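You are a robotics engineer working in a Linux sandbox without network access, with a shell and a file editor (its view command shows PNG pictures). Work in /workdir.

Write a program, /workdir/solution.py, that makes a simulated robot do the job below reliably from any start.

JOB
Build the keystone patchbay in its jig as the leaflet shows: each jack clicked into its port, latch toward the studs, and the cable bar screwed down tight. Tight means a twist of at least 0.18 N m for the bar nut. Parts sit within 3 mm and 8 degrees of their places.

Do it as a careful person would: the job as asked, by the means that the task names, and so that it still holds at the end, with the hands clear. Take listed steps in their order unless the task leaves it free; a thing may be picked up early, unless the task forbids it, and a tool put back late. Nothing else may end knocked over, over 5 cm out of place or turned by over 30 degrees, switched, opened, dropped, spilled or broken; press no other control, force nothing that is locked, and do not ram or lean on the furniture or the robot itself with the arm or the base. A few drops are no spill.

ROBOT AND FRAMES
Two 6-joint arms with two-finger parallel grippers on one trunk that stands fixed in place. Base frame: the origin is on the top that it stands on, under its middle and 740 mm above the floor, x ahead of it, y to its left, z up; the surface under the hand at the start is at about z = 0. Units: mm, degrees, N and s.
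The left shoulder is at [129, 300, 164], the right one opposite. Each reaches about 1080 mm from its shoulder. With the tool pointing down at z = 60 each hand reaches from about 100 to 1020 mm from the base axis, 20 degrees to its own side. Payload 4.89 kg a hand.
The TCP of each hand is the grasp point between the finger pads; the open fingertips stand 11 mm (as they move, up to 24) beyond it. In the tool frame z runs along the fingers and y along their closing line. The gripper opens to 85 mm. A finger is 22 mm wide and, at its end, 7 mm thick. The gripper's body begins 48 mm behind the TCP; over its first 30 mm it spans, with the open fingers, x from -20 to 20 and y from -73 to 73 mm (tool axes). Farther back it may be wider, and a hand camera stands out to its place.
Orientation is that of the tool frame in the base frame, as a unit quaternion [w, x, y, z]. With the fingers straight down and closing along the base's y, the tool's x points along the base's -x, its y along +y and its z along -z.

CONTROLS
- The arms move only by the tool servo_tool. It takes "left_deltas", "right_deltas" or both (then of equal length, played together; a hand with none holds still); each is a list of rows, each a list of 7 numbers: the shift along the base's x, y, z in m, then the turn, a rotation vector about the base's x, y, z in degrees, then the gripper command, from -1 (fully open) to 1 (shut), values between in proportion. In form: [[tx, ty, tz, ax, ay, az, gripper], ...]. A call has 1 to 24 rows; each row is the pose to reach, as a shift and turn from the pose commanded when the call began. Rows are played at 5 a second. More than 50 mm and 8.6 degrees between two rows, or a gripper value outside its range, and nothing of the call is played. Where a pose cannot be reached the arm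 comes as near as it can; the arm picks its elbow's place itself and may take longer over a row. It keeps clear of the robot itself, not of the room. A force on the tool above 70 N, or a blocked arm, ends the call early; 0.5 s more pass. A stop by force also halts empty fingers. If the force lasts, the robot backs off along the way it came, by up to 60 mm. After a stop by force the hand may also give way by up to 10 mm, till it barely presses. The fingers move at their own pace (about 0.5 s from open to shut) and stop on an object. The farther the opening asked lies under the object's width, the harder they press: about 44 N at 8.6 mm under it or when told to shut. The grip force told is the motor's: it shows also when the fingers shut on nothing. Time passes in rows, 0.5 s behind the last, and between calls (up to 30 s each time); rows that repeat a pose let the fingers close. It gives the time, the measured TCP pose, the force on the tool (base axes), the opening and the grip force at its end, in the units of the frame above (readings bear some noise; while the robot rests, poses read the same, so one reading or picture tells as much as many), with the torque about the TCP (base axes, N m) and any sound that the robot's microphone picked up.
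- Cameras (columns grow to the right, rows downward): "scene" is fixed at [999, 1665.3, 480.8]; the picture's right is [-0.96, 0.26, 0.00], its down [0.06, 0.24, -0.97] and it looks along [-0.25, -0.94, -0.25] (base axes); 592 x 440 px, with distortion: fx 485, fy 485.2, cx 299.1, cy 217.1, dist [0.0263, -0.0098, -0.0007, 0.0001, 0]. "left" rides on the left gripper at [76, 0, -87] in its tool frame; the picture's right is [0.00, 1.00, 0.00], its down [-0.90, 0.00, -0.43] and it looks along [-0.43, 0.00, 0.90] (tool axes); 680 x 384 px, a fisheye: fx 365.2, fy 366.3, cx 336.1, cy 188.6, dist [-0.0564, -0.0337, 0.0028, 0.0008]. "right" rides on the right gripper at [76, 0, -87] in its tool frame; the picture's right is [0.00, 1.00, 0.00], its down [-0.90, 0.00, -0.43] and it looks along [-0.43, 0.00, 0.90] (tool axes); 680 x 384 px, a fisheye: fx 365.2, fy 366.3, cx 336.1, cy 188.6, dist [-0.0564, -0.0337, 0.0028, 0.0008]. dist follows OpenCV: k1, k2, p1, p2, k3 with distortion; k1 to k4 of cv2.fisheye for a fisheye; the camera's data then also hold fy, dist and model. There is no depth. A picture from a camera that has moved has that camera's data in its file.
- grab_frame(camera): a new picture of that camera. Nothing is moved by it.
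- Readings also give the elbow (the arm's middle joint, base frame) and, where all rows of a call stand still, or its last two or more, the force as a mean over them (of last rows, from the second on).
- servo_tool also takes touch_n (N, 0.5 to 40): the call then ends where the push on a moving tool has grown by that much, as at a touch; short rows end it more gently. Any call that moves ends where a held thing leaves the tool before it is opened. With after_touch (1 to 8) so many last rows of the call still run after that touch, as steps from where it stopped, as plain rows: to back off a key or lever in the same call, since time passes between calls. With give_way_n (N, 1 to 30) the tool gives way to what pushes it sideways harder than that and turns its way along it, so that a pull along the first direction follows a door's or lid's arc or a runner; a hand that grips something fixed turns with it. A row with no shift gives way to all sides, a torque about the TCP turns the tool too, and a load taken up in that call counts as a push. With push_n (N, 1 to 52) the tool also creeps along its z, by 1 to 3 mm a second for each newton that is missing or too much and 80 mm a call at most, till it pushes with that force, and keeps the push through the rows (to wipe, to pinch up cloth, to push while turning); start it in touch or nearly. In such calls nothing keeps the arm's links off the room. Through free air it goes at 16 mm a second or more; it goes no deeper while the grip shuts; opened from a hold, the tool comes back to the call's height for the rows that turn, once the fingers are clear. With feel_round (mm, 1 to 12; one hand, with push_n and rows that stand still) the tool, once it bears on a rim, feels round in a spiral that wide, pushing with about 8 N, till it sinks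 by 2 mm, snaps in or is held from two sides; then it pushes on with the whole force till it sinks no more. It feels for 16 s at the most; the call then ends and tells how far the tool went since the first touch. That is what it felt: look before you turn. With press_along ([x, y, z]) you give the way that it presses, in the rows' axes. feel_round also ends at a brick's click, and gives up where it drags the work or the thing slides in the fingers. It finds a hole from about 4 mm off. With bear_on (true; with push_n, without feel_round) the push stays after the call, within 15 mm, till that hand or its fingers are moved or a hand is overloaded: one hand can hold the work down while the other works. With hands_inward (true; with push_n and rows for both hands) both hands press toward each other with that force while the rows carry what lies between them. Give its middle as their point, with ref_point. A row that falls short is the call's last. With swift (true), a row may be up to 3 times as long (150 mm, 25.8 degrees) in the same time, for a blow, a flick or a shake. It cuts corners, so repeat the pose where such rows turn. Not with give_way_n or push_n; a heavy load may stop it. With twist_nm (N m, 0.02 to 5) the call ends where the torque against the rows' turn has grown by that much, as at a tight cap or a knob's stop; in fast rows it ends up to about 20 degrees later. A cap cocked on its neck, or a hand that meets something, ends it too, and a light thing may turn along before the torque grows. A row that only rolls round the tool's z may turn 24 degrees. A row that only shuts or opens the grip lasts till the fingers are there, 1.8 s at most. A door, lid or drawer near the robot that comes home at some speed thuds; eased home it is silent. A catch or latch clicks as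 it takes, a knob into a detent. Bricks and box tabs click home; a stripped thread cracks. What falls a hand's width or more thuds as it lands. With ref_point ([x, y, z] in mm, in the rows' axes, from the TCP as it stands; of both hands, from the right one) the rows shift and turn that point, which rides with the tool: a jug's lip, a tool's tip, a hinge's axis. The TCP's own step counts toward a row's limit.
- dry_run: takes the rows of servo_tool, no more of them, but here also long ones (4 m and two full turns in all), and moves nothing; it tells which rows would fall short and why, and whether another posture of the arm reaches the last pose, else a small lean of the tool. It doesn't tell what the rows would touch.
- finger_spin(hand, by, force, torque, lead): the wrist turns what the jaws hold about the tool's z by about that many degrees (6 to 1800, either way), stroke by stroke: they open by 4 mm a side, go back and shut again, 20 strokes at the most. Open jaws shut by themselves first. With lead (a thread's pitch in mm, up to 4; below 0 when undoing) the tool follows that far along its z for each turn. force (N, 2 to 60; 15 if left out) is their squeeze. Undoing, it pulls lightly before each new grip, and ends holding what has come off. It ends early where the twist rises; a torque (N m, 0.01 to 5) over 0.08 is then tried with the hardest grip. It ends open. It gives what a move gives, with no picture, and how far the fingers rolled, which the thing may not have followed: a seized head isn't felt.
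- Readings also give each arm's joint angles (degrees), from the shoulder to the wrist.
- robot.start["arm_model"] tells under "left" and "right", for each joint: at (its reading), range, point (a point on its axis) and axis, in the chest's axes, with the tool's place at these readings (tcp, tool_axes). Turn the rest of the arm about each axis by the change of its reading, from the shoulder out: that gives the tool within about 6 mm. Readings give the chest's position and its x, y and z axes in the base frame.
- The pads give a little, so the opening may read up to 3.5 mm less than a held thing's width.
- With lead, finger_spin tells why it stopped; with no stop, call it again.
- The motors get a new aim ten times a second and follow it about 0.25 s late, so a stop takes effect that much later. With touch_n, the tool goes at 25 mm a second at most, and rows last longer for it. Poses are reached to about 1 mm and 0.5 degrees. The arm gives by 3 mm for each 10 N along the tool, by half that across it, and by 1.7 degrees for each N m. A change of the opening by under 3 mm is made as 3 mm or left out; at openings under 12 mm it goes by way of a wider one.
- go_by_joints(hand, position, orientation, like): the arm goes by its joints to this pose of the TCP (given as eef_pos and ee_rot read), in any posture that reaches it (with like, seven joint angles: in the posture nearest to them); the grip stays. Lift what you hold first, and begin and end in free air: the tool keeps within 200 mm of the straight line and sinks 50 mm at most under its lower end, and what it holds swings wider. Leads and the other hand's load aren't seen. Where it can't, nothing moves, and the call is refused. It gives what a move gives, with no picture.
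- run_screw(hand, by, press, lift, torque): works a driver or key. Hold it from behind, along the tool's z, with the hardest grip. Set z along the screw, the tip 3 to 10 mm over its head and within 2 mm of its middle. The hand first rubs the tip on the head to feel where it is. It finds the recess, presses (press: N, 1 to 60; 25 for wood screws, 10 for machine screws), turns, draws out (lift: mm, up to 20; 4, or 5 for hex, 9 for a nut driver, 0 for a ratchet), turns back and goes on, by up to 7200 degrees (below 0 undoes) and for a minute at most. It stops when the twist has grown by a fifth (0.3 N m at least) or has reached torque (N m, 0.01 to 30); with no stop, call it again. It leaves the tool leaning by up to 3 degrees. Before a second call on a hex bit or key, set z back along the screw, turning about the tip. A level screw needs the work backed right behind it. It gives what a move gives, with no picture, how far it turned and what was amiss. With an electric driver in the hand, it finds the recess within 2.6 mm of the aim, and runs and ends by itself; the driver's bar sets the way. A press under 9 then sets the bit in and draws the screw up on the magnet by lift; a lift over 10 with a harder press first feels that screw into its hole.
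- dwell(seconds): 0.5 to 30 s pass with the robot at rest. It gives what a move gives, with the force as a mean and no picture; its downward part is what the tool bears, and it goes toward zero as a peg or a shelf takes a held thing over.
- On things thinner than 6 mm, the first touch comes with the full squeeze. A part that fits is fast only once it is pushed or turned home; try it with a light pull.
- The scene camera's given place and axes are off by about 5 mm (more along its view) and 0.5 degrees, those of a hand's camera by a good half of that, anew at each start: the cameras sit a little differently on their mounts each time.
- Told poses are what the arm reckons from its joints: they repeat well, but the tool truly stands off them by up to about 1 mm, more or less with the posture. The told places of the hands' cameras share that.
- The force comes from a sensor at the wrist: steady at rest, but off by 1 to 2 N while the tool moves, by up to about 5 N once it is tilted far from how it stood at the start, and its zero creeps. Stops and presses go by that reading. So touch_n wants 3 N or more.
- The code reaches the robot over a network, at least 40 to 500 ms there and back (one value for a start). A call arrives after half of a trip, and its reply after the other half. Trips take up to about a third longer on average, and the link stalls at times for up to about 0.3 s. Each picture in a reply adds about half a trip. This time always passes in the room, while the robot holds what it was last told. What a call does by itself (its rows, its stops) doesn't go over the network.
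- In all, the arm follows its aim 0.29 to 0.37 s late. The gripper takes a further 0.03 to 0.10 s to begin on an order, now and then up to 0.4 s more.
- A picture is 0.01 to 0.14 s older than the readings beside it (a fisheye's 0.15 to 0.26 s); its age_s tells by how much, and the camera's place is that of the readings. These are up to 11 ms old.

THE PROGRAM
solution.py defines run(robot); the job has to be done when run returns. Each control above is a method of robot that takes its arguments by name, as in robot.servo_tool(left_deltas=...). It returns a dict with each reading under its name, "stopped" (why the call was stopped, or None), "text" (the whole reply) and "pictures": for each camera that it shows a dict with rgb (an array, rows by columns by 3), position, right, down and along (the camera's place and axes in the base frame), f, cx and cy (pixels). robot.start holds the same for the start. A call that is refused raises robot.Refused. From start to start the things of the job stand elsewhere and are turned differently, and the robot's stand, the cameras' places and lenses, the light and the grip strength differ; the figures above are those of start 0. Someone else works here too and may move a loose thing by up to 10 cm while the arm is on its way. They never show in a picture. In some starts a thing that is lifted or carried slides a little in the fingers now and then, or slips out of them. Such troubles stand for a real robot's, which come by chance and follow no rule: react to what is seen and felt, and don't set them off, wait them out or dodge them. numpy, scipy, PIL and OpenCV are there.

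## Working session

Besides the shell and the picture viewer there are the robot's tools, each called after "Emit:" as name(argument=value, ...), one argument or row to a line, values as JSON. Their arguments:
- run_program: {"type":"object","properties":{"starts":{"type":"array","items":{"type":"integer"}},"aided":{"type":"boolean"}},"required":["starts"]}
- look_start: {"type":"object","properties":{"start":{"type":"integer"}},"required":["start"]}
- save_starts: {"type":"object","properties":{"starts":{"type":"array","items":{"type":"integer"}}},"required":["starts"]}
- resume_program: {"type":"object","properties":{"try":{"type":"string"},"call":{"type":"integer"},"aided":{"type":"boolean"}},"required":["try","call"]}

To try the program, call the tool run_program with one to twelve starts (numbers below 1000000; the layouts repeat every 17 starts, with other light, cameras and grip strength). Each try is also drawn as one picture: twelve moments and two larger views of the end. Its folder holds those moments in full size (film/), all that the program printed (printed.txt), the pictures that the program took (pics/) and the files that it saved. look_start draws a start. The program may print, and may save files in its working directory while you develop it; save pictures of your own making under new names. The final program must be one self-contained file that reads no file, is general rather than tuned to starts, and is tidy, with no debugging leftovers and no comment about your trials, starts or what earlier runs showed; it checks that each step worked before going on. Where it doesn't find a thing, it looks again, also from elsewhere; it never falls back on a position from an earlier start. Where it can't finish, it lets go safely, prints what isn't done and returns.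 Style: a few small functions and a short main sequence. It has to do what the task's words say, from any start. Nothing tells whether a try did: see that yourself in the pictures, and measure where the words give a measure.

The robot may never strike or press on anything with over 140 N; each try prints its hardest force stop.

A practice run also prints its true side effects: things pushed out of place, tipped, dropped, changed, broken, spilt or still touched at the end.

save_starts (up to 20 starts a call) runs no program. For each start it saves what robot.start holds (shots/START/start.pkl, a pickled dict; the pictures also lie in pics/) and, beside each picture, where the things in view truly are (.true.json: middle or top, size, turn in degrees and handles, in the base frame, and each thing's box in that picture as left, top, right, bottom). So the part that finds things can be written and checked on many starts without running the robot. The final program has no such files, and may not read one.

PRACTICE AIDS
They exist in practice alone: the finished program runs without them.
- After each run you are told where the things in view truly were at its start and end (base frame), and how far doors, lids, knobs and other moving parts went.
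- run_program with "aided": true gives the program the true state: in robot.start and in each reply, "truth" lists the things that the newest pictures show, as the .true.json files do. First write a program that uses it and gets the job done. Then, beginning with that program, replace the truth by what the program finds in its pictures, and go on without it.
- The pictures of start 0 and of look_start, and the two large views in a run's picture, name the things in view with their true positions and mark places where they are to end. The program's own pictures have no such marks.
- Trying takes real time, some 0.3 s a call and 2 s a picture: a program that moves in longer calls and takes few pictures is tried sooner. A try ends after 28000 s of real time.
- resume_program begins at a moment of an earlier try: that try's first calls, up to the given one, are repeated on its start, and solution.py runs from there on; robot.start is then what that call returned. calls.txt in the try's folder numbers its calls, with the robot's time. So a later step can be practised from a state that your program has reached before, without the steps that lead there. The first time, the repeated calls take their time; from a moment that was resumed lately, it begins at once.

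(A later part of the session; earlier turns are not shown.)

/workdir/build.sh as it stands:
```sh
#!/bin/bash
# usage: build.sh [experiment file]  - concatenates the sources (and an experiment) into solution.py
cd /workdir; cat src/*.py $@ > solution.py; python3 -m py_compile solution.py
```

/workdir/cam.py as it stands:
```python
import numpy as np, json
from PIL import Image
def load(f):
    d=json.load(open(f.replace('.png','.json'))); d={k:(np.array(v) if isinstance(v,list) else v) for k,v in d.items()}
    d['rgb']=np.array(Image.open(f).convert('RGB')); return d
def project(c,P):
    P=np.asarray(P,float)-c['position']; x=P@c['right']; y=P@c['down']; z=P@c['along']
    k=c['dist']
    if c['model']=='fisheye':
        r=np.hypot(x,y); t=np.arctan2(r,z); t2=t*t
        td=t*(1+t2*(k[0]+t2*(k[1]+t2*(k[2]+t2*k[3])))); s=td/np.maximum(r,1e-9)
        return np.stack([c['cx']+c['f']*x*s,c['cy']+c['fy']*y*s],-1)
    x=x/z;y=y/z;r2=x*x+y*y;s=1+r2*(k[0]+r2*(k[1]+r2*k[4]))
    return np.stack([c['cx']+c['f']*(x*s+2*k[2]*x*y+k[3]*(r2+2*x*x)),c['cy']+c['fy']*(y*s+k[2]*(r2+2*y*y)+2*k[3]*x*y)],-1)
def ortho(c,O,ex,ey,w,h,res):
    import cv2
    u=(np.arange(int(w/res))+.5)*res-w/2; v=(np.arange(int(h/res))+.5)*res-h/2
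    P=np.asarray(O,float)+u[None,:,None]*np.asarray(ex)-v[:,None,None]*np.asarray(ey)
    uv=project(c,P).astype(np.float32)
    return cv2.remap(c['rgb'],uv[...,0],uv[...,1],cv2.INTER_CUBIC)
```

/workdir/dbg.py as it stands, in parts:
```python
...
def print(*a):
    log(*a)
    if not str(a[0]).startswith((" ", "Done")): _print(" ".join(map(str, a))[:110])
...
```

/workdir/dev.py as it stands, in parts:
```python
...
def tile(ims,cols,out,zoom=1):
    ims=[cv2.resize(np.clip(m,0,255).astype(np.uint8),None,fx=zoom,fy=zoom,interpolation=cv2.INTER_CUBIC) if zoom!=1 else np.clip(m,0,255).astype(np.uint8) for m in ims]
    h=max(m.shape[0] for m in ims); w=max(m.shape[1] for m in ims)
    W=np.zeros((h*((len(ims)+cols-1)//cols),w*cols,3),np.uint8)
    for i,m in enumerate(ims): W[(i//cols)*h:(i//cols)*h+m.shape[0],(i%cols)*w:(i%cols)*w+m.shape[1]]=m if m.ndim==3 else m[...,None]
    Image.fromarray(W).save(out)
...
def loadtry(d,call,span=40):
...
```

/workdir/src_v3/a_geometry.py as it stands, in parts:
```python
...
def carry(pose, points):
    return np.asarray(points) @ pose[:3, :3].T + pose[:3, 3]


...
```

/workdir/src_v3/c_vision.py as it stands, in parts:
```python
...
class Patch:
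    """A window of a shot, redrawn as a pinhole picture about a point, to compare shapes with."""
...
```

Emit:
resume_program(
  try="030_start24",
  call=536,
  aided=true,
)

```text
start 24: the program ran to its end; ended at 1502 s after 168 calls; force stops 0; side effects: none; picture: runs/032_start24/film.png
truly, at the start (base frame, mm): spacer tube middle [372.0, 522.0, 25.0], turned -16.0 degrees; spacer tube middle [525.0, 573.0, 17.0], turned -119.0 degrees; cable bar middle [355.0, 249.0, 23.0], turned -135.0 degrees; panel jack middle [560.0, 379.0, 17.0], turned -145.0 degrees; panel jack middle [235.0, 78.0, 17.0], turned 169.0 degrees; panel jack middle [494.0, 256.0, 17.0], turned 55.0 degrees; panel jack middle [331.0, 140.0, 17.0], turned 129.0 degrees; panel jack middle [367.0, 352.0, 17.0], turned -151.0 degrees; panel jack middle [477.0, 338.0, 17.0], turned -168.0 degrees; panel jack middle [64.0, 65.0, 17.0], turned -124.0 degrees; panel jack middle [136.0, 332.0, 17.0], turned -55.0 degrees; bar nut middle [101.0, 163.0, 16.0], turned -65.0 degrees; bar nut middle [406.0, 197.0, 16.0], turned -13.0 degrees; patchbay leaflet middle [520.0, 87.0, 133.0], turned -132.0 degrees; white network lead middle [581.0, 665.0, 3.0]; blue network lead middle [532.0, 713.0, 3.0]
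truly, at the end (base frame, mm): spacer tube middle [372.0, 522.0, 25.0], turned -16.0 degrees; spacer tube middle [525.0, 573.0, 17.0], turned -119.0 degrees; cable bar middle [355.0, 249.0, 23.0], turned -135.0 degrees; panel jack middle [321.0, 401.0, 24.0], turned -135.0 degrees; panel jack middle [304.0, 384.0, 25.0], turned -135.0 degrees; panel jack middle [287.0, 368.0, 25.0], turned -135.0 degrees; panel jack middle [202.0, 283.0, 24.0], turned -135.0 degrees; panel jack middle [376.0, 352.0, 17.0], turned -130.0 degrees; panel jack middle [477.0, 338.0, 17.0], turned -169.0 degrees; panel jack middle [219.0, 300.0, 24.0], turned -135.0 degrees; panel jack middle [270.0, 350.0, 24.0], turned -135.0 degrees; bar nut middle [101.0, 163.0, 16.0], turned -65.0 degrees; bar nut middle [406.0, 197.0, 16.0], turned -13.0 degrees
Trouble with the green jack in port 4: the left arm was stopped in row 4 (left hand): the held thing left the 
sim 1501.9 real 543 calls 704
```

```bash
cd /workdir; cut -c1-200 runs/032_start24/log.txt
```

```text
 536      0  LOCATE the green jack in port 4
 543   1138  examine green True [ 96.3 -83.4  16.1] flat | panel jack true-est [0.2 1.  0.9] tilt 90 est 90
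 543   1138  MOVE green left [ 96.3 -83.4  16.1] -> [ -0.  -66.   16.1] lean 30 30 width 39.0 CRAMPED
 551   1170  seen_at [-0.1  0.7 -0.  -0.  -0.   1.5] | panel jack true-est [0.3 0.3 0.9] tilt 90 est 90
 553   1175    servo_ {'touch_n': 6} z 35.9 F [1.2, 2.0, -0.1] Tz 0.16 gap 46.7 
 555   1178    servo_ {} z 89.2 F [1.3, 1.6, -0.1] Tz 0.12 gap 0.0 stopped in row 4 (left hand): the held thing left the tool; the commanded pose is now the measured one
 557   1181  Trouble with the green jack in port 4: the left arm was stopped in row 4 (left hand): the held thing left the tool; the commanded pose is now the measured one.
 557   1181  LOCATE the green jack in port 4
 567   1207  examine green True [ 84.6 -84.   16.1] flat | panel jack true-est [-0.7  0.4  0.9] tilt 90 est 90
 567   1207  MOVE green left [ 84.6 -84.   16.1] -> [-0.  72.  16.1] lean 30 30 width 31.4 
 575   1243  seen_at [-0.2  0.6  0.  -0.  -0.   1.3] | panel jack true-est [-0.4 -0.2  0.9] tilt 90 est 90
 577   1248    servo_ {'touch_n': 6} z 35.6 F [1.7, 1.9, 0.2] Tz 0.17 gap 47.2 
 583   1258    servo_ {'touch_n': 4} z 35.3 F [2.1, 1.7, 0.6] Tz 0.19 gap 31.7 touch
 585   1261  LOCATE the green jack in port 4
 591   1269  examine green True [ 0.1 71.9 16.1] flat | panel jack true-est [-0.7 -0.2  0.9] tilt 90 est 90
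 591   1269  MOVE green right [ 0.1 71.9 16.1] -> [-0.  72.  23.7] lean 45 45 width 24.6 
 599   1294  seen_at [ 0.4  0.2  0.   0.  -0.  -1.2] | panel jack true-est [-1.1 -0.4  0.9] tilt 90 est 90
 601   1299    servo_ {'touch_n': 6} z 35.0 F [0.0, -0.5, -3.8] Tz 0.08 gap 41.3 
 608   1315    servo_ {'touch_n': 4} z 44.6 F [0.3, 0.0, -2.4] Tz 0.08 gap 24.8 touch
 610   1319  LOCATE the green jack in port 4
 616   1326  examine green True [ 0.3 72.5 23.7] flat | panel jack true-est [0.  0.4 0.3] tilt 0 est 0
 616   1326  MOVE green right [ 0.3 72.5 23.7] -> seat lean 0 0 width 24.6 
 620   1333  seen_at [ 0.1  0.1  0.  -0.   0.  -0.3] | panel jack true-est [-0.1  0.3  0.3] tilt 0 est 0
 622   1338    servo_ {'touch_n': 6} z 46.7 F [0.6, 0.6, 0.9] Tz 0.0 gap 41.3 
 624   1340  held gap 24.8 | panel jack true-est [0.1 0.4 0.5] tilt 0 est 0
 624   1340  seen_at [ 0.2 -0.2 -0.  -0.   0.  -0. ] | panel jack true-est [-0.1  0.6  0.3] tilt 0 est 0
 628   1344  held gap 24.8 | panel jack true-est [-0.2  0.7  0. ] tilt 0 est 0
 628   1344  seen_at [-0.1  0.2  0.  -0.  -0.   0.3] | panel jack true-est [-0.1  0.5  0. ] tilt 0 est 0
 628   1344  panel [ 0.3 -0.3  0.  -0.   0.  -0.1]
 631   1350    servo_ {'touch_n': 5} z 52.8 F [0.4, 0.9, 0.0] Tz 0.01 gap 24.8 touch
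 632   1352    servo_ {'touch_n': 22} z 46.9 F [0.3, -0.5, 1.6] Tz 0.01 gap 24.8 touch heard: snap
 635   1356  panel [ 0.4 -0.4  0.   0.   0.   0. ]
 635   1356     seated [-0.3  0.3 -0.5 -0.  -0.   0. ] 0.8
 635   1356  Done: the green jack in port 4.
 635   1356  LOCATE the green jack in port 8
 641   1364  examine green True [ 94.2 189.6  16.1] flat | panel jack true-est [0.6 0.6 0.9] tilt 90 est 90
 641   1364  MOVE green right [ 94.2 189.6  16.1] -> [135.   72.   16.1] lean 15 15 width 24.6 
 645   1387  seen_at [-0.1 -0.3  0.   0.  -0.   0.1] | panel jack true-est [0.7 0.9 0.9] tilt 90 est 90
 647   1392    servo_ {'touch_n': 6} z 35.8 F [1.1, 1.2, -0.2] Tz -0.01 gap 40.3 
 653   1405    servo_ {'touch_n': 4} z 35.9 F [0.7, 0.4, -0.5] Tz 0.03 gap 24.8 touch
 655   1409  LOCATE the green jack in port 8
 662   1419  examine green True [135.6  71.9  16.1] flat | panel jack true-est [0.2 0.6 0.9] tilt 90 est 90
 662   1419  MOVE green right [135.6  71.9  16.1] -> [45.  72.  23.7] lean 45 45 width 24.6 
 666   1429  seen_at [ 0.   0.3  0.  -0.   0.  -0. ] | panel jack true-est [0.2 0.3 0.9] tilt 90 est 90
 668   1434    servo_ {'touch_n': 6} z 34.8 F [0.8, 1.5, 2.4] Tz 0.09 gap 40.3 
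 674   1446    servo_ {'touch_n': 4} z 45.2 F [0.3, -0.4, -2.9] Tz 0.11 gap 24.8 touch
 676   1450  LOCATE the green jack in port 8
 682   1459  examine green True [45.4 71.8 23.7] flat | panel jack true-est [0.4 0.8 0.3] tilt 0 est 0
 682   1459  MOVE green right [45.4 71.8 23.7] -> seat lean 0 0 width 24.6 
 686   1467  seen_at [ 0.2 -0.1  0.   0.  -0.   0.3] | panel jack true-est [0.2 0.9 0.3] tilt 0 est 0
 688   1472    servo_ {'touch_n': 6} z 47.2 F [0.4, 0.3, 0.3] Tz 0.01 gap 40.8 
 690   1474  held gap 24.8 | panel jack true-est [ 0.1 -0.3 -0.1] tilt 0 est 0
 690   1474  seen_at [-0.  -0.6 -0.  -0.   0.  -0.3] | panel jack true-est [0.1 0.3 0.3] tilt 0 est 0
 694   1478  held gap 24.8 | panel jack true-est [-0.3  0.9  0.3] tilt 0 est 0
 694   1478  seen_at [ 0.  -0.1 -0.  -0.  -0.   0.5] | panel jack true-est [-0.3  1.   0.3] tilt 0 est 0
 694   1478  panel [ 0.3 -0.7  0.  -0.   0.  -0.2]
 697   1484    servo_ {'touch_n': 5} z 53.8 F [0.6, 0.6, 0.8] Tz 0.01 gap 24.8 touch
 698   1487    servo_ {'touch_n': 22} z 47.6 F [1.4, 0.2, 1.1] Tz 0.02 gap 24.8 touch heard: snap
 701   1490  panel [ 0.5 -0.5  0.  -0.   0.  -0.1]
 701   1490     seated [-0.1  0.3  0.1  0.  -0.   0. ] 0.64
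 701   1490  Done: the green jack in port 8.
```

```bash
cd /workdir; ./build.sh dbg.py
```

```text
(no output)
```

Emit:
run_program(
  starts=[26,34,35,36,41,44,45,46],
  aided=false,
)

```text
start 26: the program ran to its end; ended at 1912 s after 859 calls; force stops 0; side effects: none; picture: runs/033_start26/film.png
truly, at the start (base frame, mm): spacer tube middle [598.0, 365.0, 25.0], turned -76.0 degrees; spacer tube middle [515.0, 478.0, 25.0], turned -64.0 degrees; cable bar middle [390.0, 284.0, 23.0], turned -135.0 degrees; panel jack middle [556.0, 378.0, 17.0], turned 127.0 degrees; panel jack middle [125.0, 259.0, 17.0], turned 2.0 degrees; panel jack middle [502.0, 343.0, 17.0], turned 77.0 degrees; panel jack middle [249.0, 55.0, 17.0], turned -69.0 degrees; panel jack middle [419.0, 387.0, 17.0], turned 151.0 degrees; panel jack middle [388.0, 523.0, 17.0], turned -103.0 degrees; panel jack middle [230.0, 156.0, 17.0], turned 136.0 degrees; panel jack middle [156.0, 124.0, 17.0], turned 5.0 degrees; bar nut middle [377.0, 197.0, 16.0], turned 117.0 degrees; bar nut middle [327.0, 149.0, 16.0], turned -47.0 degrees; patchbay leaflet middle [537.0, 105.0, 133.0], turned -135.0 degrees; blue network lead middle [567.0, 749.0, 3.0]; white network lead middle [616.0, 700.0, 3.0]
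truly, at the end (base frame, mm): spacer tube middle [231.0, 289.0, 34.0], turned -56.0 degrees; spacer tube middle [384.0, 441.0, 34.0], turned -51.0 degrees; cable bar middle [307.0, 365.0, 53.0], turned -135.0 degrees; panel jack middle [355.0, 437.0, 24.0], turned -135.0 degrees; panel jack middle [338.0, 420.0, 24.0], turned -135.0 degrees; panel jack middle [321.0, 403.0, 25.0], turned -136.0 degrees; panel jack middle [236.0, 318.0, 25.0], turned -135.0 degrees; panel jack middle [287.0, 371.0, 29.0], turned -136.0 degrees; panel jack middle [270.0, 352.0, 25.0], turned -135.0 degrees; panel jack middle [253.0, 335.0, 24.0], turned -135.0 degrees; panel jack middle [305.0, 386.0, 25.0], turned -135.0 degrees; bar nut middle [384.0, 442.0, 63.0], turned -41.0 degrees; bar nut middle [231.0, 290.0, 63.0], turned 120.0 degrees
Trouble with the white jack in port 5: the white jack is not seen in its seat.
Trouble with the white jack in port 5: no hand can get hold of the white jack.
sim 1911.5 real 3099 calls 859

start 34: the program ran to its end; ended at 1967 s after 957 calls; force stops 0; side effects: none; picture: runs/033_start34/film.png
truly, at the start (base frame, mm): spacer tube middle [469.0, 469.0, 25.0], turned -79.0 degrees; spacer tube middle [534.0, 310.0, 25.0], turned -91.0 degrees; cable bar middle [390.0, 284.0, 23.0], turned -135.0 degrees; panel jack middle [372.0, 555.0, 17.0], turned -169.0 degrees; panel jack middle [488.0, 252.0, 17.0], turned 98.0 degrees; panel jack middle [583.0, 533.0, 17.0], turned -146.0 degrees; panel jack middle [219.0, 56.0, 17.0], turned 55.0 degrees; panel jack middle [499.0, 678.0, 9.0], turned 4.0 degrees; panel jack middle [529.0, 639.0, 13.0], turned 45.0 degrees; panel jack middle [163.0, 263.0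, 17.0], turned -110.0 degrees; panel jack middle [120.0, 207.0, 18.0], turned -83.0 degrees; bar nut middle [293.0, 158.0, 16.0], turned -115.0 degrees; bar nut middle [61.0, 75.0, 8.0], turned -117.0 degrees; patchbay leaflet middle [535.0, 99.0, 133.0], turned -136.0 degrees; patchbay kit board middle [348.0, 327.0, 10.0], turned -135.0 degrees
truly, at the end (base frame, mm): spacer tube middle [386.0, 442.0, 34.0], turned -67.0 degrees; spacer tube middle [233.0, 290.0, 34.0], turned -77.0 degrees; cable bar middle [310.0, 366.0, 53.0], turned -135.0 degrees; panel jack middle [357.0, 437.0, 24.0], turned -135.0 degrees; panel jack middle [340.0, 421.0, 25.0], turned -135.0 degrees; panel jack middle [255.0, 336.0, 24.0], turned -135.0 degrees; panel jack middle [238.0, 319.0, 25.0], turned -136.0 degrees; panel jack middle [289.0, 370.0, 25.0], turned -135.0 degrees; panel jack middle [272.0, 353.0, 25.0], turned -134.0 degrees; panel jack middle [323.0, 404.0, 25.0], turned -136.0 degrees; panel jack middle [306.0, 387.0, 25.0], turned -135.0 degrees; bar nut middle [233.0, 290.0, 63.0], turned 47.0 degrees; bar nut middle [386.0, 443.0, 63.0], turned 136.0 degrees
Trouble with the orange jack in port 7: the left arm did not get through: stopped in row 16 (left hand): the h
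Trouble with the orange jack in port 7: the right arm was stopped in row 4 (right hand): the held thing left t
sim 1966.6 real 2981 calls 957

start 35: the program ran to its end; ended at 1714 s after 793 calls; force stops 0; side effects: none; picture: runs/033_start35/film.png
truly, at the start (base frame, mm): spacer tube middle [630.0, 632.0, 17.0], turned -116.0 degrees; spacer tube middle [544.0, 359.0, 25.0], turned -26.0 degrees; cable bar middle [390.0, 284.0, 23.0], turned -135.0 degrees; panel jack middle [619.0, 479.0, 17.0], turned 107.0 degrees; panel jack middle [37.0, 90.0, 9.0], turned 56.0 degrees; panel jack middle [397.0, 522.0, 17.0], turned 61.0 degrees; panel jack middle [170.0, 102.0, 17.0], turned -10.0 degrees; panel jack middle [456.0, 505.0, 17.0], turned 54.0 degrees; panel jack middle [485.0, 465.0, 17.0], turned 92.0 degrees; panel jack middle [226.0, 45.0, 17.0], turned -169.0 degrees; panel jack middle [103.0, 272.0, 17.0], turned -12.0 degrees; bar nut middle [366.0, 148.0, 16.0], turned 156.0 degrees; bar nut middle [223.0, 210.0, 16.0], turned 148.0 degrees; patchbay leaflet middle [539.0, 112.0, 133.0], turned -135.0 degrees; keystone panel middle [298.0, 376.0, 35.0], turned -135.0 degrees; patchbay kit board middle [348.0, 327.0, 10.0], turned -135.0 degrees
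truly, at the end (base frame, mm): spacer tube middle [232.0, 291.0, 34.0], turned -131.0 degrees; spacer tube middle [385.0, 443.0, 34.0], turned -18.0 degrees; cable bar middle [308.0, 367.0, 53.0], turned -135.0 degrees; panel jack middle [357.0, 438.0, 24.0], turned -134.0 degrees; panel jack middle [340.0, 421.0, 25.0], turned -134.0 degrees; panel jack middle [323.0, 404.0, 24.0], turned -135.0 degrees; panel jack middle [238.0, 319.0, 25.0], turned -135.0 degrees; panel jack middle [289.0, 370.0, 25.0], turned -135.0 degrees; panel jack middle [272.0, 353.0, 25.0], turned -134.0 degrees; panel jack middle [255.0, 336.0, 24.0], turned -135.0 degrees; panel jack middle [306.0, 387.0, 25.0], turned -135.0 degrees; bar nut middle [233.0, 290.0, 63.0], turned -49.0 degrees; bar nut middle [385.0, 443.0, 63.0], turned -27.0 degrees
sim 1713.7 real 2598 calls 793

start 36: the program ran to its end; ended at 1624 s after 825 calls; force stops 0; side effects: none; picture: runs/033_start36/film.png
truly, at the start (base frame, mm): spacer tube middle [530.0, 471.0, 25.0], turned 16.0 degrees; spacer tube middle [522.0, 520.0, 25.0], turned 176.0 degrees; cable bar middle [390.0, 284.0, 23.0], turned -135.0 degrees; panel jack middle [471.0, 533.0, 17.0], turned -152.0 degrees; panel jack middle [465.0, 225.0, 17.0], turned 156.0 degrees; panel jack middle [524.0, 627.0, 17.0], turned 49.0 degrees; panel jack middle [87.0, 95.0, 13.0], turned -135.0 degrees; panel jack middle [461.0, 468.0, 17.0], turned 69.0 degrees; panel jack middle [544.0, 351.0, 17.0], turned -107.0 degrees; panel jack middle [246.0, 82.0, 17.0], turned -21.0 degrees; panel jack middle [173.0, 228.0, 17.0], turned -108.0 degrees; bar nut middle [432.0, 418.0, 16.0], turned 132.0 degrees; bar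 nut middle [235.0, 402.0, 16.0], turned 130.0 degrees; patchbay leaflet middle [550.0, 113.0, 133.0], turned -136.0 degrees; blue network lead middle [567.0, 749.0, 3.0]; patchbay kit board middle [348.0, 327.0, 10.0], turned -135.0 degrees
truly, at the end (base frame, mm): spacer tube middle [385.0, 441.0, 34.0], turned 24.0 degrees; spacer tube middle [232.0, 288.0, 34.0], turned 160.0 degrees; cable bar middle [309.0, 364.0, 53.0], turned -135.0 degrees; panel jack middle [356.0, 436.0, 24.0], turned -135.0 degrees; panel jack middle [339.0, 419.0, 24.0], turned -135.0 degrees; panel jack middle [322.0, 402.0, 24.0], turned -135.0 degrees; panel jack middle [238.0, 317.0, 24.0], turned -135.0 degrees; panel jack middle [288.0, 368.0, 25.0], turned -135.0 degrees; panel jack middle [271.0, 351.0, 24.0], turned -136.0 degrees; panel jack middle [254.0, 334.0, 25.0], turned -135.0 degrees; panel jack middle [305.0, 385.0, 25.0], turned -135.0 degrees; bar nut middle [385.0, 441.0, 63.0], turned -68.0 degrees; bar nut middle [232.0, 288.0, 63.0], turned -124.0 degrees
Trouble with the blue jack in port 1: the blue jack is not in the fingers as it should be.
sim 1623.7 real 2531 calls 825

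start 41: the program ran to its end; ended at 1824 s after 860 calls; force stops 0; side effects: none; picture: runs/033_start41/film.png
truly, at the start (base frame, mm): spacer tube middle [372.0, 522.0, 25.0], turned -16.0 degrees; spacer tube middle [525.0, 573.0, 17.0], turned -119.0 degrees; cable bar middle [355.0, 249.0, 23.0], turned -135.0 degrees; panel jack middle [560.0, 379.0, 17.0], turned -145.0 degrees; panel jack middle [235.0, 78.0, 17.0], turned 169.0 degrees; panel jack middle [494.0, 256.0, 17.0], turned 55.0 degrees; panel jack middle [331.0, 140.0, 17.0], turned 129.0 degrees; panel jack middle [367.0, 352.0, 17.0], turned -151.0 degrees; panel jack middle [477.0, 338.0, 17.0], turned -168.0 degrees; panel jack middle [64.0, 65.0, 17.0], turned -124.0 degrees; panel jack middle [136.0, 332.0, 17.0], turned -55.0 degrees; bar nut middle [101.0, 163.0, 16.0], turned -65.0 degrees; bar nut middle [406.0, 197.0, 16.0], turned -13.0 degrees; patchbay leaflet middle [520.0, 87.0, 133.0], turned -132.0 degrees; blue network lead middle [532.0, 713.0, 3.0]; white network lead middle [581.0, 665.0, 3.0]
truly, at the end (base frame, mm): spacer tube middle [350.0, 407.0, 34.0], turned -26.0 degrees; spacer tube middle [196.0, 254.0, 34.0], turned -159.0 degrees; cable bar middle [273.0, 331.0, 53.0], turned -135.0 degrees; panel jack middle [321.0, 402.0, 25.0], turned -135.0 degrees; panel jack middle [304.0, 385.0, 25.0], turned -134.0 degrees; panel jack middle [287.0, 368.0, 25.0], turned -135.0 degrees; panel jack middle [201.0, 284.0, 25.0], turned -135.0 degrees; panel jack middle [253.0, 335.0, 25.0], turned -136.0 degrees; panel jack middle [236.0, 318.0, 24.0], turned -135.0 degrees; panel jack middle [219.0, 301.0, 25.0], turned -135.0 degrees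; panel jack middle [270.0, 351.0, 24.0], turned -135.0 degrees; bar nut middle [196.0, 255.0, 63.0], turned 67.0 degrees; bar nut middle [349.0, 407.0, 63.0], turned 169.0 degrees
Trouble with the green jack in port 4: the left arm was stopped in row 4 (left hand): the held thing left the 
sim 1824.2 real 2780 calls 860

start 44: the program ran to its end; ended at 2595 s after 1243 calls; force stops 0; side effects: none; picture: runs/033_start44/film.png
truly, at the start (base frame, mm): spacer tube middle [388.0, 346.0, 25.0], turned 36.0 degrees; spacer tube middle [378.0, 542.0, 25.0], turned 145.0 degrees; cable bar middle [355.0, 249.0, 23.0], turned -135.0 degrees; panel jack middle [577.0, 497.0, 17.0], turned -22.0 degrees; panel jack middle [142.0, 0.0, 17.0], turned -174.0 degrees; panel jack middle [546.0, 461.0, 17.0], turned -143.0 degrees; panel jack middle [185.0, 373.0, 17.0], turned 25.0 degrees; panel jack middle [498.0, 466.0, 17.0], turned 84.0 degrees; panel jack middle [344.0, 516.0, 17.0], turned -82.0 degrees; panel jack middle [85.0, 242.0, 17.0], turned -33.0 degrees; panel jack middle [364.0, 185.0, 17.0], turned 47.0 degrees; bar nut middle [-14.0, 195.0, 16.0], turned 10.0 degrees; bar nut middle [204.0, 187.0, 16.0], turned 165.0 degrees; patchbay leaflet middle [516.0, 77.0, 133.0], turned -133.0 degrees; white network lead middle [580.0, 665.0, 3.0]; blue network lead middle [532.0, 713.0, 3.0]
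truly, at the end (base frame, mm): cable bar middle [273.0, 330.0, 53.0], turned -135.0 degrees; panel jack middle [320.0, 402.0, 25.0], turned -135.0 degrees; panel jack middle [304.0, 385.0, 25.0], turned -134.0 degrees; panel jack middle [219.0, 300.0, 24.0], turned -135.0 degrees; panel jack middle [270.0, 351.0, 24.0], turned -135.0 degrees; panel jack middle [253.0, 334.0, 24.0], turned -136.0 degrees; panel jack middle [236.0, 317.0, 24.0], turned -135.0 degrees; panel jack middle [287.0, 368.0, 25.0], turned -135.0 degrees; panel jack middle [202.0, 283.0, 25.0], turned -135.0 degrees; bar nut middle [196.0, 255.0, 63.0], turned 157.0 degrees; bar nut middle [349.0, 407.0, 63.0], turned -155.0 degrees
Trouble with the blue jack in port 1: the blue jack is no longer where it was.
Trouble with the nut on stud 1: the yellow nut is not seen in its seat.
Trouble with the nut on stud 1: the nut did not come tight.
Trouble with the nut on stud 1: no yellow nut was found.
sim 2595.3 real 3898 calls 1243

start 45: the program ran to its end; ended at 1649 s after 813 calls; force stops 0; side effects: none; picture: runs/033_start45/film.png
truly, at the start (base frame, mm): spacer tube middle [605.0, 479.0, 25.0], turned -25.0 degrees; spacer tube middle [453.0, 538.0, 25.0], turned -31.0 degrees; cable bar middle [390.0, 284.0, 23.0], turned -135.0 degrees; panel jack middle [547.0, 617.0, 16.0], turned 59.0 degrees; panel jack middle [424.0, 191.0, 17.0], turned 12.0 degrees; panel jack middle [410.0, 590.0, 17.0], turned 154.0 degrees; panel jack middle [49.0, 86.0, 9.0], turned 159.0 degrees; panel jack middle [307.0, 299.0, 17.0], turned 4.0 degrees; panel jack middle [393.0, 504.0, 17.0], turned -96.0 degrees; panel jack middle [224.0, 388.0, 17.0], turned -64.0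 degrees; panel jack middle [125.0, 200.0, 17.0], turned 91.0 degrees; bar nut middle [257.0, 412.0, 16.0], turned -48.0 degrees; bar nut middle [216.0, 177.0, 16.0], turned -59.0 degrees; patchbay leaflet middle [537.0, 106.0, 133.0], turned -133.0 degrees; patchbay kit board middle [348.0, 327.0, 10.0], turned -135.0 degrees
truly, at the end (base frame, mm): spacer tube middle [232.0, 290.0, 34.0], turned -67.0 degrees; spacer tube middle [385.0, 442.0, 34.0], turned -44.0 degrees; cable bar middle [309.0, 366.0, 53.0], turned -135.0 degrees; panel jack middle [339.0, 420.0, 24.0], turned -135.0 degrees; panel jack middle [356.0, 437.0, 25.0], turned -135.0 degrees; panel jack middle [254.0, 335.0, 25.0], turned -136.0 degrees; panel jack middle [237.0, 319.0, 25.0], turned -135.0 degrees; panel jack middle [288.0, 369.0, 24.0], turned -135.0 degrees; panel jack middle [271.0, 353.0, 25.0], turned -136.0 degrees; panel jack middle [322.0, 403.0, 25.0], turned -135.0 degrees; panel jack middle [305.0, 386.0, 25.0], turned -135.0 degrees; bar nut middle [385.0, 442.0, 63.0], turned 127.0 degrees; bar nut middle [232.0, 290.0, 63.0], turned 73.0 degrees
sim 1648.6 real 2558 calls 813

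start 46: the program ran to its end; ended at 2025 s after 829 calls; force stops 0; side effects: none; picture: runs/033_start46/film.png
truly, at the start (base frame, mm): spacer tube middle [523.0, 467.0, 25.0], turned 146.0 degrees; spacer tube middle [627.0, 419.0, 25.0], turned 139.0 degrees; cable bar middle [390.0, 284.0, 23.0], turned -135.0 degrees; panel jack middle [457.0, 535.0, 18.0], turned -45.0 degrees; panel jack middle [193.0, 366.0, 17.0], turned -92.0 degrees; panel jack middle [606.0, 372.0, 17.0], turned -46.0 degrees; panel jack middle [316.0, 268.0, 17.0], turned 96.0 degrees; panel jack middle [504.0, 323.0, 17.0], turned 87.0 degrees; panel jack middle [586.0, 550.0, 17.0], turned 56.0 degrees; panel jack middle [287.0, 76.0, 17.0], turned 151.0 degrees; panel jack middle [190.0, 200.0, 17.0], turned -165.0 degrees; bar nut middle [462.0, 271.0, 16.0], turned -135.0 degrees; bar nut middle [264.0, 180.0, 16.0], turned -43.0 degrees; patchbay leaflet middle [556.0, 136.0, 133.0], turned -135.0 degrees; keystone panel middle [298.0, 376.0, 35.0], turned -135.0 degrees; patchbay kit board middle [348.0, 327.0, 10.0], turned -135.0 degrees
truly, at the end (base frame, mm): spacer tube middle [384.0, 443.0, 34.0], turned 161.0 degrees; spacer tube middle [232.0, 290.0, 34.0], turned 127.0 degrees; cable bar middle [308.0, 367.0, 53.0], turned -135.0 degrees; panel jack middle [355.0, 437.0, 24.0], turned -134.0 degrees; panel jack middle [338.0, 420.0, 24.0], turned -135.0 degrees; panel jack middle [321.0, 403.0, 25.0], turned -134.0 degrees; panel jack middle [305.0, 386.0, 25.0], turned -135.0 degrees; panel jack middle [288.0, 369.0, 25.0], turned -134.0 degrees; panel jack middle [271.0, 352.0, 25.0], turned -135.0 degrees; panel jack middle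 [254.0, 335.0, 25.0], turned -134.0 degrees; panel jack middle [237.0, 318.0, 25.0], turned -134.0 degrees; bar nut middle [384.0, 443.0, 63.0], turned 59.0 degrees; bar nut middle [232.0, 289.0, 63.0], turned 119.0 degrees
sim 2025.2 real 3076 calls 829
```

```bash
cd /workdir; grep -n "white jack in port 5" runs/033_start26/log.txt | head -1; awk '/LOCATE the white jack/{f=1} /LOCATE the spacer on stud 1/{f=0} f' runs/033_start26/log.txt | cut -c1-230
```

```text
178: 493   1071  LOCATE the white jack in port 5
 493   1071  LOCATE the white jack in port 5
 499   1080  examine white True [-93.   76.8  16. ] flat 
 499   1080  MOVE white left [-93.   76.8  16. ] -> [-0.  72.  23.7] lean 30 60 width 24.6 
 507   1104  seen_at [ 0.  -0.   0.   0.   0.   0.1] 
 509   1109    servo_ {'touch_n': 6} z 36.4 F [1.2, 0.7, 1.2] Tz 0.13 gap 40.3 
 515   1123    servo_ {'touch_n': 4} z 39.1 F [5.4, -0.3, 4.6] Tz 0.08 gap 24.8 touch
 517   1127  LOCATE the white jack in port 5
 523   1136  examine white True [-0.  71.3 23.7] flat 
 523   1136  MOVE white right [-0.  71.3 23.7] -> seat lean 0 0 width 24.6 
 531   1160  seen_at [ 0.7  0.1  0.   0.  -0.  -0.6] 
 533   1165    servo_ {'touch_n': 6} z 46.7 F [-0.8, -1.0, 0.2] Tz -0.01 gap 40.3 
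 535   1167  held gap 24.8 
 535   1167  seen_at [ 0.4  0.5  0.  -0.   0.   0.3] 
 539   1175  held gap 24.8 
 539   1175  seen_at [ 0.1  0.5  0.  -0.  -0.   0.7] 
 539   1175  panel [ 1.1 -0.1 -0.  -0.   0.   0. ]
 542   1181    servo_ {'touch_n': 5} z 56.3 F [-1.0, -0.7, 0.2] Tz -0.01 gap 24.8 touch
 543   1184    servo_ {'touch_n': 22} z 56.4 F [-1.1, -0.5, 0.6] Tz 0.0 gap 24.8 touch
 544   1195    servo_ {'push_n': 34, 'feel_round': 3} z 51.3 F [0.4, -0.1, 0.7] Tz -0.06 gap 24.4 stopped in row 6 (right hand): it sank and bears again, or is held from two sides; the commanded pose is now the measured one
 545   1198    servo_ {'touch_n': 38} z 43.5 F [4.1, -6.9, 26.5] Tz -0.06 gap 24.4 
 546   1200    servo_ {'push_n': 50} z 40.6 F [0.5, -16.6, 50.8] Tz -0.05 gap 24.4 
 554   1213  panel [-0.9  0.4  0.  -0.   0.  -0. ]
 554   1213     seated [-1.4  1.3  6.6 -0.  -0.   0. ] 0.79
 554   1213  Trouble with the white jack in port 5: the white jack is not seen in its seat.
 554   1213  LOCATE the white jack in port 5
 560   1222  examine white True [ 8.6 -4.8 28.2] LEANING 
 560   1222  Trouble with the white jack in port 5: no hand can get hold of the white jack.
 560   1222  LOCATE the white jack in port 5
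 566   1238  examine white True [10.2 -4.7 27.2] LEANING 
 566   1238  MOVE white right [10.2 -4.7 27.2] -> seat lean 7 0 width 24.6 
 571   1257  seen_at [-0.2  0.   0.   0.  -0.  -1.4] 
 573   1262    servo_ {'touch_n': 6} z 50.4 F [-0.7, -1.2, 0.2] Tz 0.02 gap 40.3 
 575   1264  held gap 24.8 
 575   1264  seen_at [ 0.1 -0.   0.   0.1  0.5  4.3] 
 576   1267    servo_ {'touch_n': 22} z 50.6 F [-0.4, -1.4, 1.3] Tz 0.05 gap 24.8 touch
 577   1270    servo_ {'touch_n': 38} z 47.2 F [-3.2, -7.4, 33.7] Tz 0.14 gap 24.8 
 578   1272    servo_ {'push_n': 50} z 41.9 F [-2.8, -10.4, 50.9] Tz 0.21 gap 24.4 
 584   1283  Done: the white jack in port 5.
```

```bash
cd /workdir; awk '/LOCATE the nut on stud 1/{f=1} f' runs/033_start44/log.txt | cut -c1-200 | grep -v "twist_nm.*Tz -\?0.0[0-9] gap [0-9.]* $"
```

```text
 694   1394  LOCATE the nut on stud 1
 701   1409  examine yellow True [151.8  65.8  15.8] flat 
 701   1409  MOVE yellow right [151.8  65.8  15.8] -> seat lean 0 0 width 26.2 
 705   1416  seen_at [ 0.1  0.2  0.  -0.   0.   0. ] 
 707   1420    servo_ {'touch_n': 6} z 35.8 F [-0.2, 0.5, -0.2] Tz 0.0 gap 42.3 
 709   1422  held gap 25.2 
 709   1422  seen_at [-0.6 -0.6 -0.  -0.  -0.   0. ] 
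 713   1427  held gap 25.2 
 713   1427  seen_at [ 0.1  0.3 -0.  -0.   0.   0. ] 
 713   1427  panel [ 1.4 -0.5 -0.  -0.   0.  -0.8]
 717   1436    servo_ {'touch_n': 4} z 90.2 F [-0.4, -0.2, 0.3] Tz 0.01 gap 24.4 touch
 769   1542    servo_ {'twist_nm': 0.2} z 83.2 F [0.5, 1.3, 0.5] Tz -0.23 gap 24.1 stopped in row 6 (right hand): the torque grew by the amount asked; the commanded pose is now the measured one
 770   1555    finger {'hand': 'right', 'by': 180, 'force': 20, 'torque': 0.35, 'lead': 1.0} z 83.0 F [-0.1, 0.3, -0.4] Tz -0.01 gap 36.1 the twist at the wrist rose to the torque asked for
 773   1558  panel [ 1.3 -0.1 -0.  -0.   0.  -0.2]
 773   1558     seated [-0.  -0.6  1.8  0.   0.   0. ] -0.16
 773   1558  Trouble with the nut on stud 1: the yellow nut is not seen in its seat.
 773   1558  LOCATE the nut on stud 1
 779   1566  examine yellow False [-108.    13.9   63.5] flat 
 785   1576  spotted [('yellow', 300, -95, 0.96), ('white', 270, 317, 0.66)]
 792   1591  examine yellow True [296.7 -96.9  15.9] flat 
 792   1591  MOVE yellow right [296.7 -96.9  15.9] -> seat lean 0 0 width 26.2 
 797   1604  seen_at [ 0.  0.  0. -0. -0.  0.] 
 799   1609    servo_ {'touch_n': 6} z 36.3 F [-0.2, 0.5, 0.0] Tz 0.03 gap 42.0 
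 801   1611  held gap 26.0 
 801   1611  seen_at [-1.  -0.4 -0.  -0.   0.   0. ] 
 805   1617  held gap 26.0 
 805   1617  seen_at [ 0.2  0.  -0.  -0.   0.  -0. ] 
 805   1617  panel [ 2.5 -0.8 -0.  -0.   0.  -0.1]
 809   1625    servo_ {'touch_n': 4} z 98.9 F [-0.4, 0.5, 0.9] Tz 0.02 gap 26.0 touch
 858   1725    servo_ {'twist_nm': 0.2} z 92.2 F [0.3, 0.9, -0.5] Tz -0.01 gap 25.5 stopped in row 6 (right hand): the torque grew by the amount asked; the commanded pose is now the measured one
 859   1751    finger {'hand': 'right', 'by': 180, 'force': 20, 'torque': 0.35, 'lead': 1.0} z 94.2 F [-1.0, 0.5, -0.8] Tz 0.02 gap 38.1 
 860   1769    finger {'hand': 'right', 'by': 180, 'force': 20, 'torque': 0.35, 'lead': 1.0} z 94.3 F [-0.4, 0.4, -0.6] Tz -0.02 gap 38.1 
 861   1788    finger {'hand': 'right', 'by': 180, 'force': 20, 'torque': 0.35, 'lead': 1.0} z 94.5 F [0.1, 0.4, -0.3] Tz 0.0 gap 37.5 
 866   1798    servo_ {'touch_n': 4} z 31.4 F [-0.7, 0.2, -0.3] Tz 0.03 gap 37.5 
 868   1801  Trouble with the nut on stud 1: the nut did not come tight.
 868   1801  LOCATE the nut on stud 1
 874   1808  examine yellow False [297.1 -96.5  11. ] flat 
 881   1820  spotted [('white', 270, 317, 0.66), ('white', 420, 141, 0.88), ('white', 358, 116, 0.68)]
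 907   1860  spotted [('white', 6, 248, 0.55), ('white', -35, 250, 0.52), ('yellow', -131, -18, 0.48), ('white', 487, 450, 0.47)]
 913   1877  examine yellow False [-134.2   -2.8   29.2] LEANING 
 958   1962  spotted [('white', 487, 450, 0.47)]
 958   1962  Trouble with the nut on stud 1: no yellow nut was found.
 958   1962  LOCATE the nut on stud 1
 986   2020  spotted [('yellow', -95, -22, 0.6), ('white', 266, 314, 0.51)]
 993   2041  examine yellow False [-95.3 -22.2  23.7] LEANING 
1021   2085  spotted [('white', -3, 244, 0.76)]
1063   2168  spotted [('yellow', -99, -22, 0.62), ('white', 33, 244, 0.49), ('white', 10, 243, 0.43), ('yellow', -127, -23, 0.42)]
1070   2202  examine yellow True [-109.3   16.8   63.5] flat 
1070   2202  examine yellow False [-99.4 -22.4  23.7] LEANING 
1076   2218  examine yellow True [-108.1   16.7   63.5] flat 
1076   2218  MOVE yellow left [-108.1   16.7   63.5] -> seat lean 0 0 width 26.2 
1080   2231  seen_at [ 0.6 -0.2  0.   0.   0.   0. ] 
1082   2235    servo_ {'touch_n': 6} z 87.6 F [-0.9, -0.1, 1.5] Tz 0.03 gap 42.0 
1084   2237  held gap 24.1 
1084   2237  seen_at [ 0.2 -0.4  0.  -0.   0.   0. ] 
1087   2242    servo_ {'twist_nm': 0.2} z 87.6 F [0.1, 0.2, 1.1] Tz 0.0 gap 25.5 stopped in row 3 (left hand): the torque grew by the amount asked; the commanded pose is now the measured one
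1088   2254    finger {'hand': 'left', 'by': 180, 'force': 20, 'torque': 0.35, 'lead': 1.0} z 87.7 F [-0.3, 0.0, 0.8] Tz 0.01 gap 38.4 the twist at the wrist rose to the torque asked for
1090   2258  Done: the nut on stud 1.
1090   2258  LOCATE the nut on stud 2
1118   2301  spotted [('yellow', -173, -46, 0.95), ('white', -27, 248, 0.53), ('white', 14, 244, 0.5)]
1124   2321  examine yellow True [-175.7  -46.7   15.4] flat 
1124   2321  MOVE yellow left [-175.7  -46.7   15.4] -> [135.   72.   21.1] lean 60 30 width 26.2 
1128   2356  seen_at [-0.5  0.6  0.  -0.   0.  -0. ] 
1130   2361    servo_ {'touch_n': 6} z 31.9 F [1.5, -1.7, -2.1] Tz -0.22 gap 41.7 
1136   2373    servo_ {'touch_n': 4} z 37.4 F [-1.2, 0.0, 3.7] Tz -0.05 gap 24.9 touch
1138   2377  LOCATE the nut on stud 2
1144   2384  examine yellow True [137.   75.   21.2] flat 
1144   2384  MOVE yellow right [137.   75.   21.2] -> [135.   72.   15.6] lean 60 30 width 26.2 
1152   2407  seen_at [-0.3  1.6  0.  -0.   0.   1.6] 
1154   2412    servo_ {'touch_n': 6} z 31.6 F [-1.3, 1.6, -2.9] Tz 0.29 gap 42.8 
1160   2425    servo_ {'touch_n': 4} z 36.8 F [0.1, 0.4, 0.3] Tz -0.01 gap 24.1 touch
1162   2428  LOCATE the nut on stud 2
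1168   2436  examine yellow True [133.8  71.3  15.7] flat 
1168   2436  MOVE yellow right [133.8  71.3  15.7] -> seat lean 0 0 width 26.2 
1172   2445  seen_at [ 0.2 -0.1  0.  -0.   0.   0. ] 
1174   2450    servo_ {'touch_n': 6} z 36.1 F [-0.4, 1.1, -1.0] Tz 0.01 gap 42.0 
1176   2452  held gap 24.1 
1176   2452  seen_at [-0.7 -0.3  0.  -0.   0.   0. ] 
1180   2456  held gap 24.1 
1180   2456  seen_at [-0.3  0.4 -0.  -0.  -0.   0. ] 
1180   2456  panel [-0.8  0.6  0.  -0.   0.  -0.2]
1184   2464    servo_ {'touch_n': 4} z 89.5 F [-0.4, 0.2, -0.6] Tz 0.03 gap 24.1 touch
1236   2569    servo_ {'twist_nm': 0.2} z 82.8 F [-0.4, -0.3, -1.4] Tz -0.23 gap 24.1 stopped in row 3 (right hand): the torque grew by the amount asked; the commanded pose is now the measured one
1237   2582    finger {'hand': 'right', 'by': 180, 'force': 20, 'torque': 0.35, 'lead': 1.0} z 82.8 F [-0.2, 0.6, -1.8] Tz 0.0 gap 36.1 the twist at the wrist rose to the torque asked for
1240   2585  panel [-0.9  0.2  0.   0.   0.  -0.1]
1240   2585     seated [ 0.4 -0.3  1.2  0.   0.  -0. ] 1.02
1240   2585  Done: the nut on stud 2.
```

```bash
cd /workdir; cat > s5.py <<'E'
from dev import *
ims=[]
cell,S=loadtry('runs/033_start26',560,span=32)
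print(sorted(S))
for k in (535,539,554,557,560,571,575,587):
    if k in S:
        p=Patch(S[k],carry(cell.panel,(12,-4.8,25)) if k!=535 else carry(cell.panel,(0,72,25)),(110,110),3.6); ims.append(p.rgb)
tile(ims,4,'v/a.png')
cell,S=loadtry('runs/033_start44',779,span=70); print(sorted(S))
tile([S[k].rgb for k in (709,713,773,776,779,782)],2,'v/b.png')
E
OMP_NUM_THREADS=1 python3 s5.py
```

```text
[531, 535, 539, 554, 557, 560, 563, 566, 571, 575, 587]
[709, 713, 773, 776, 779, 782, 785, 788, 792, 797, 801, 805]
```

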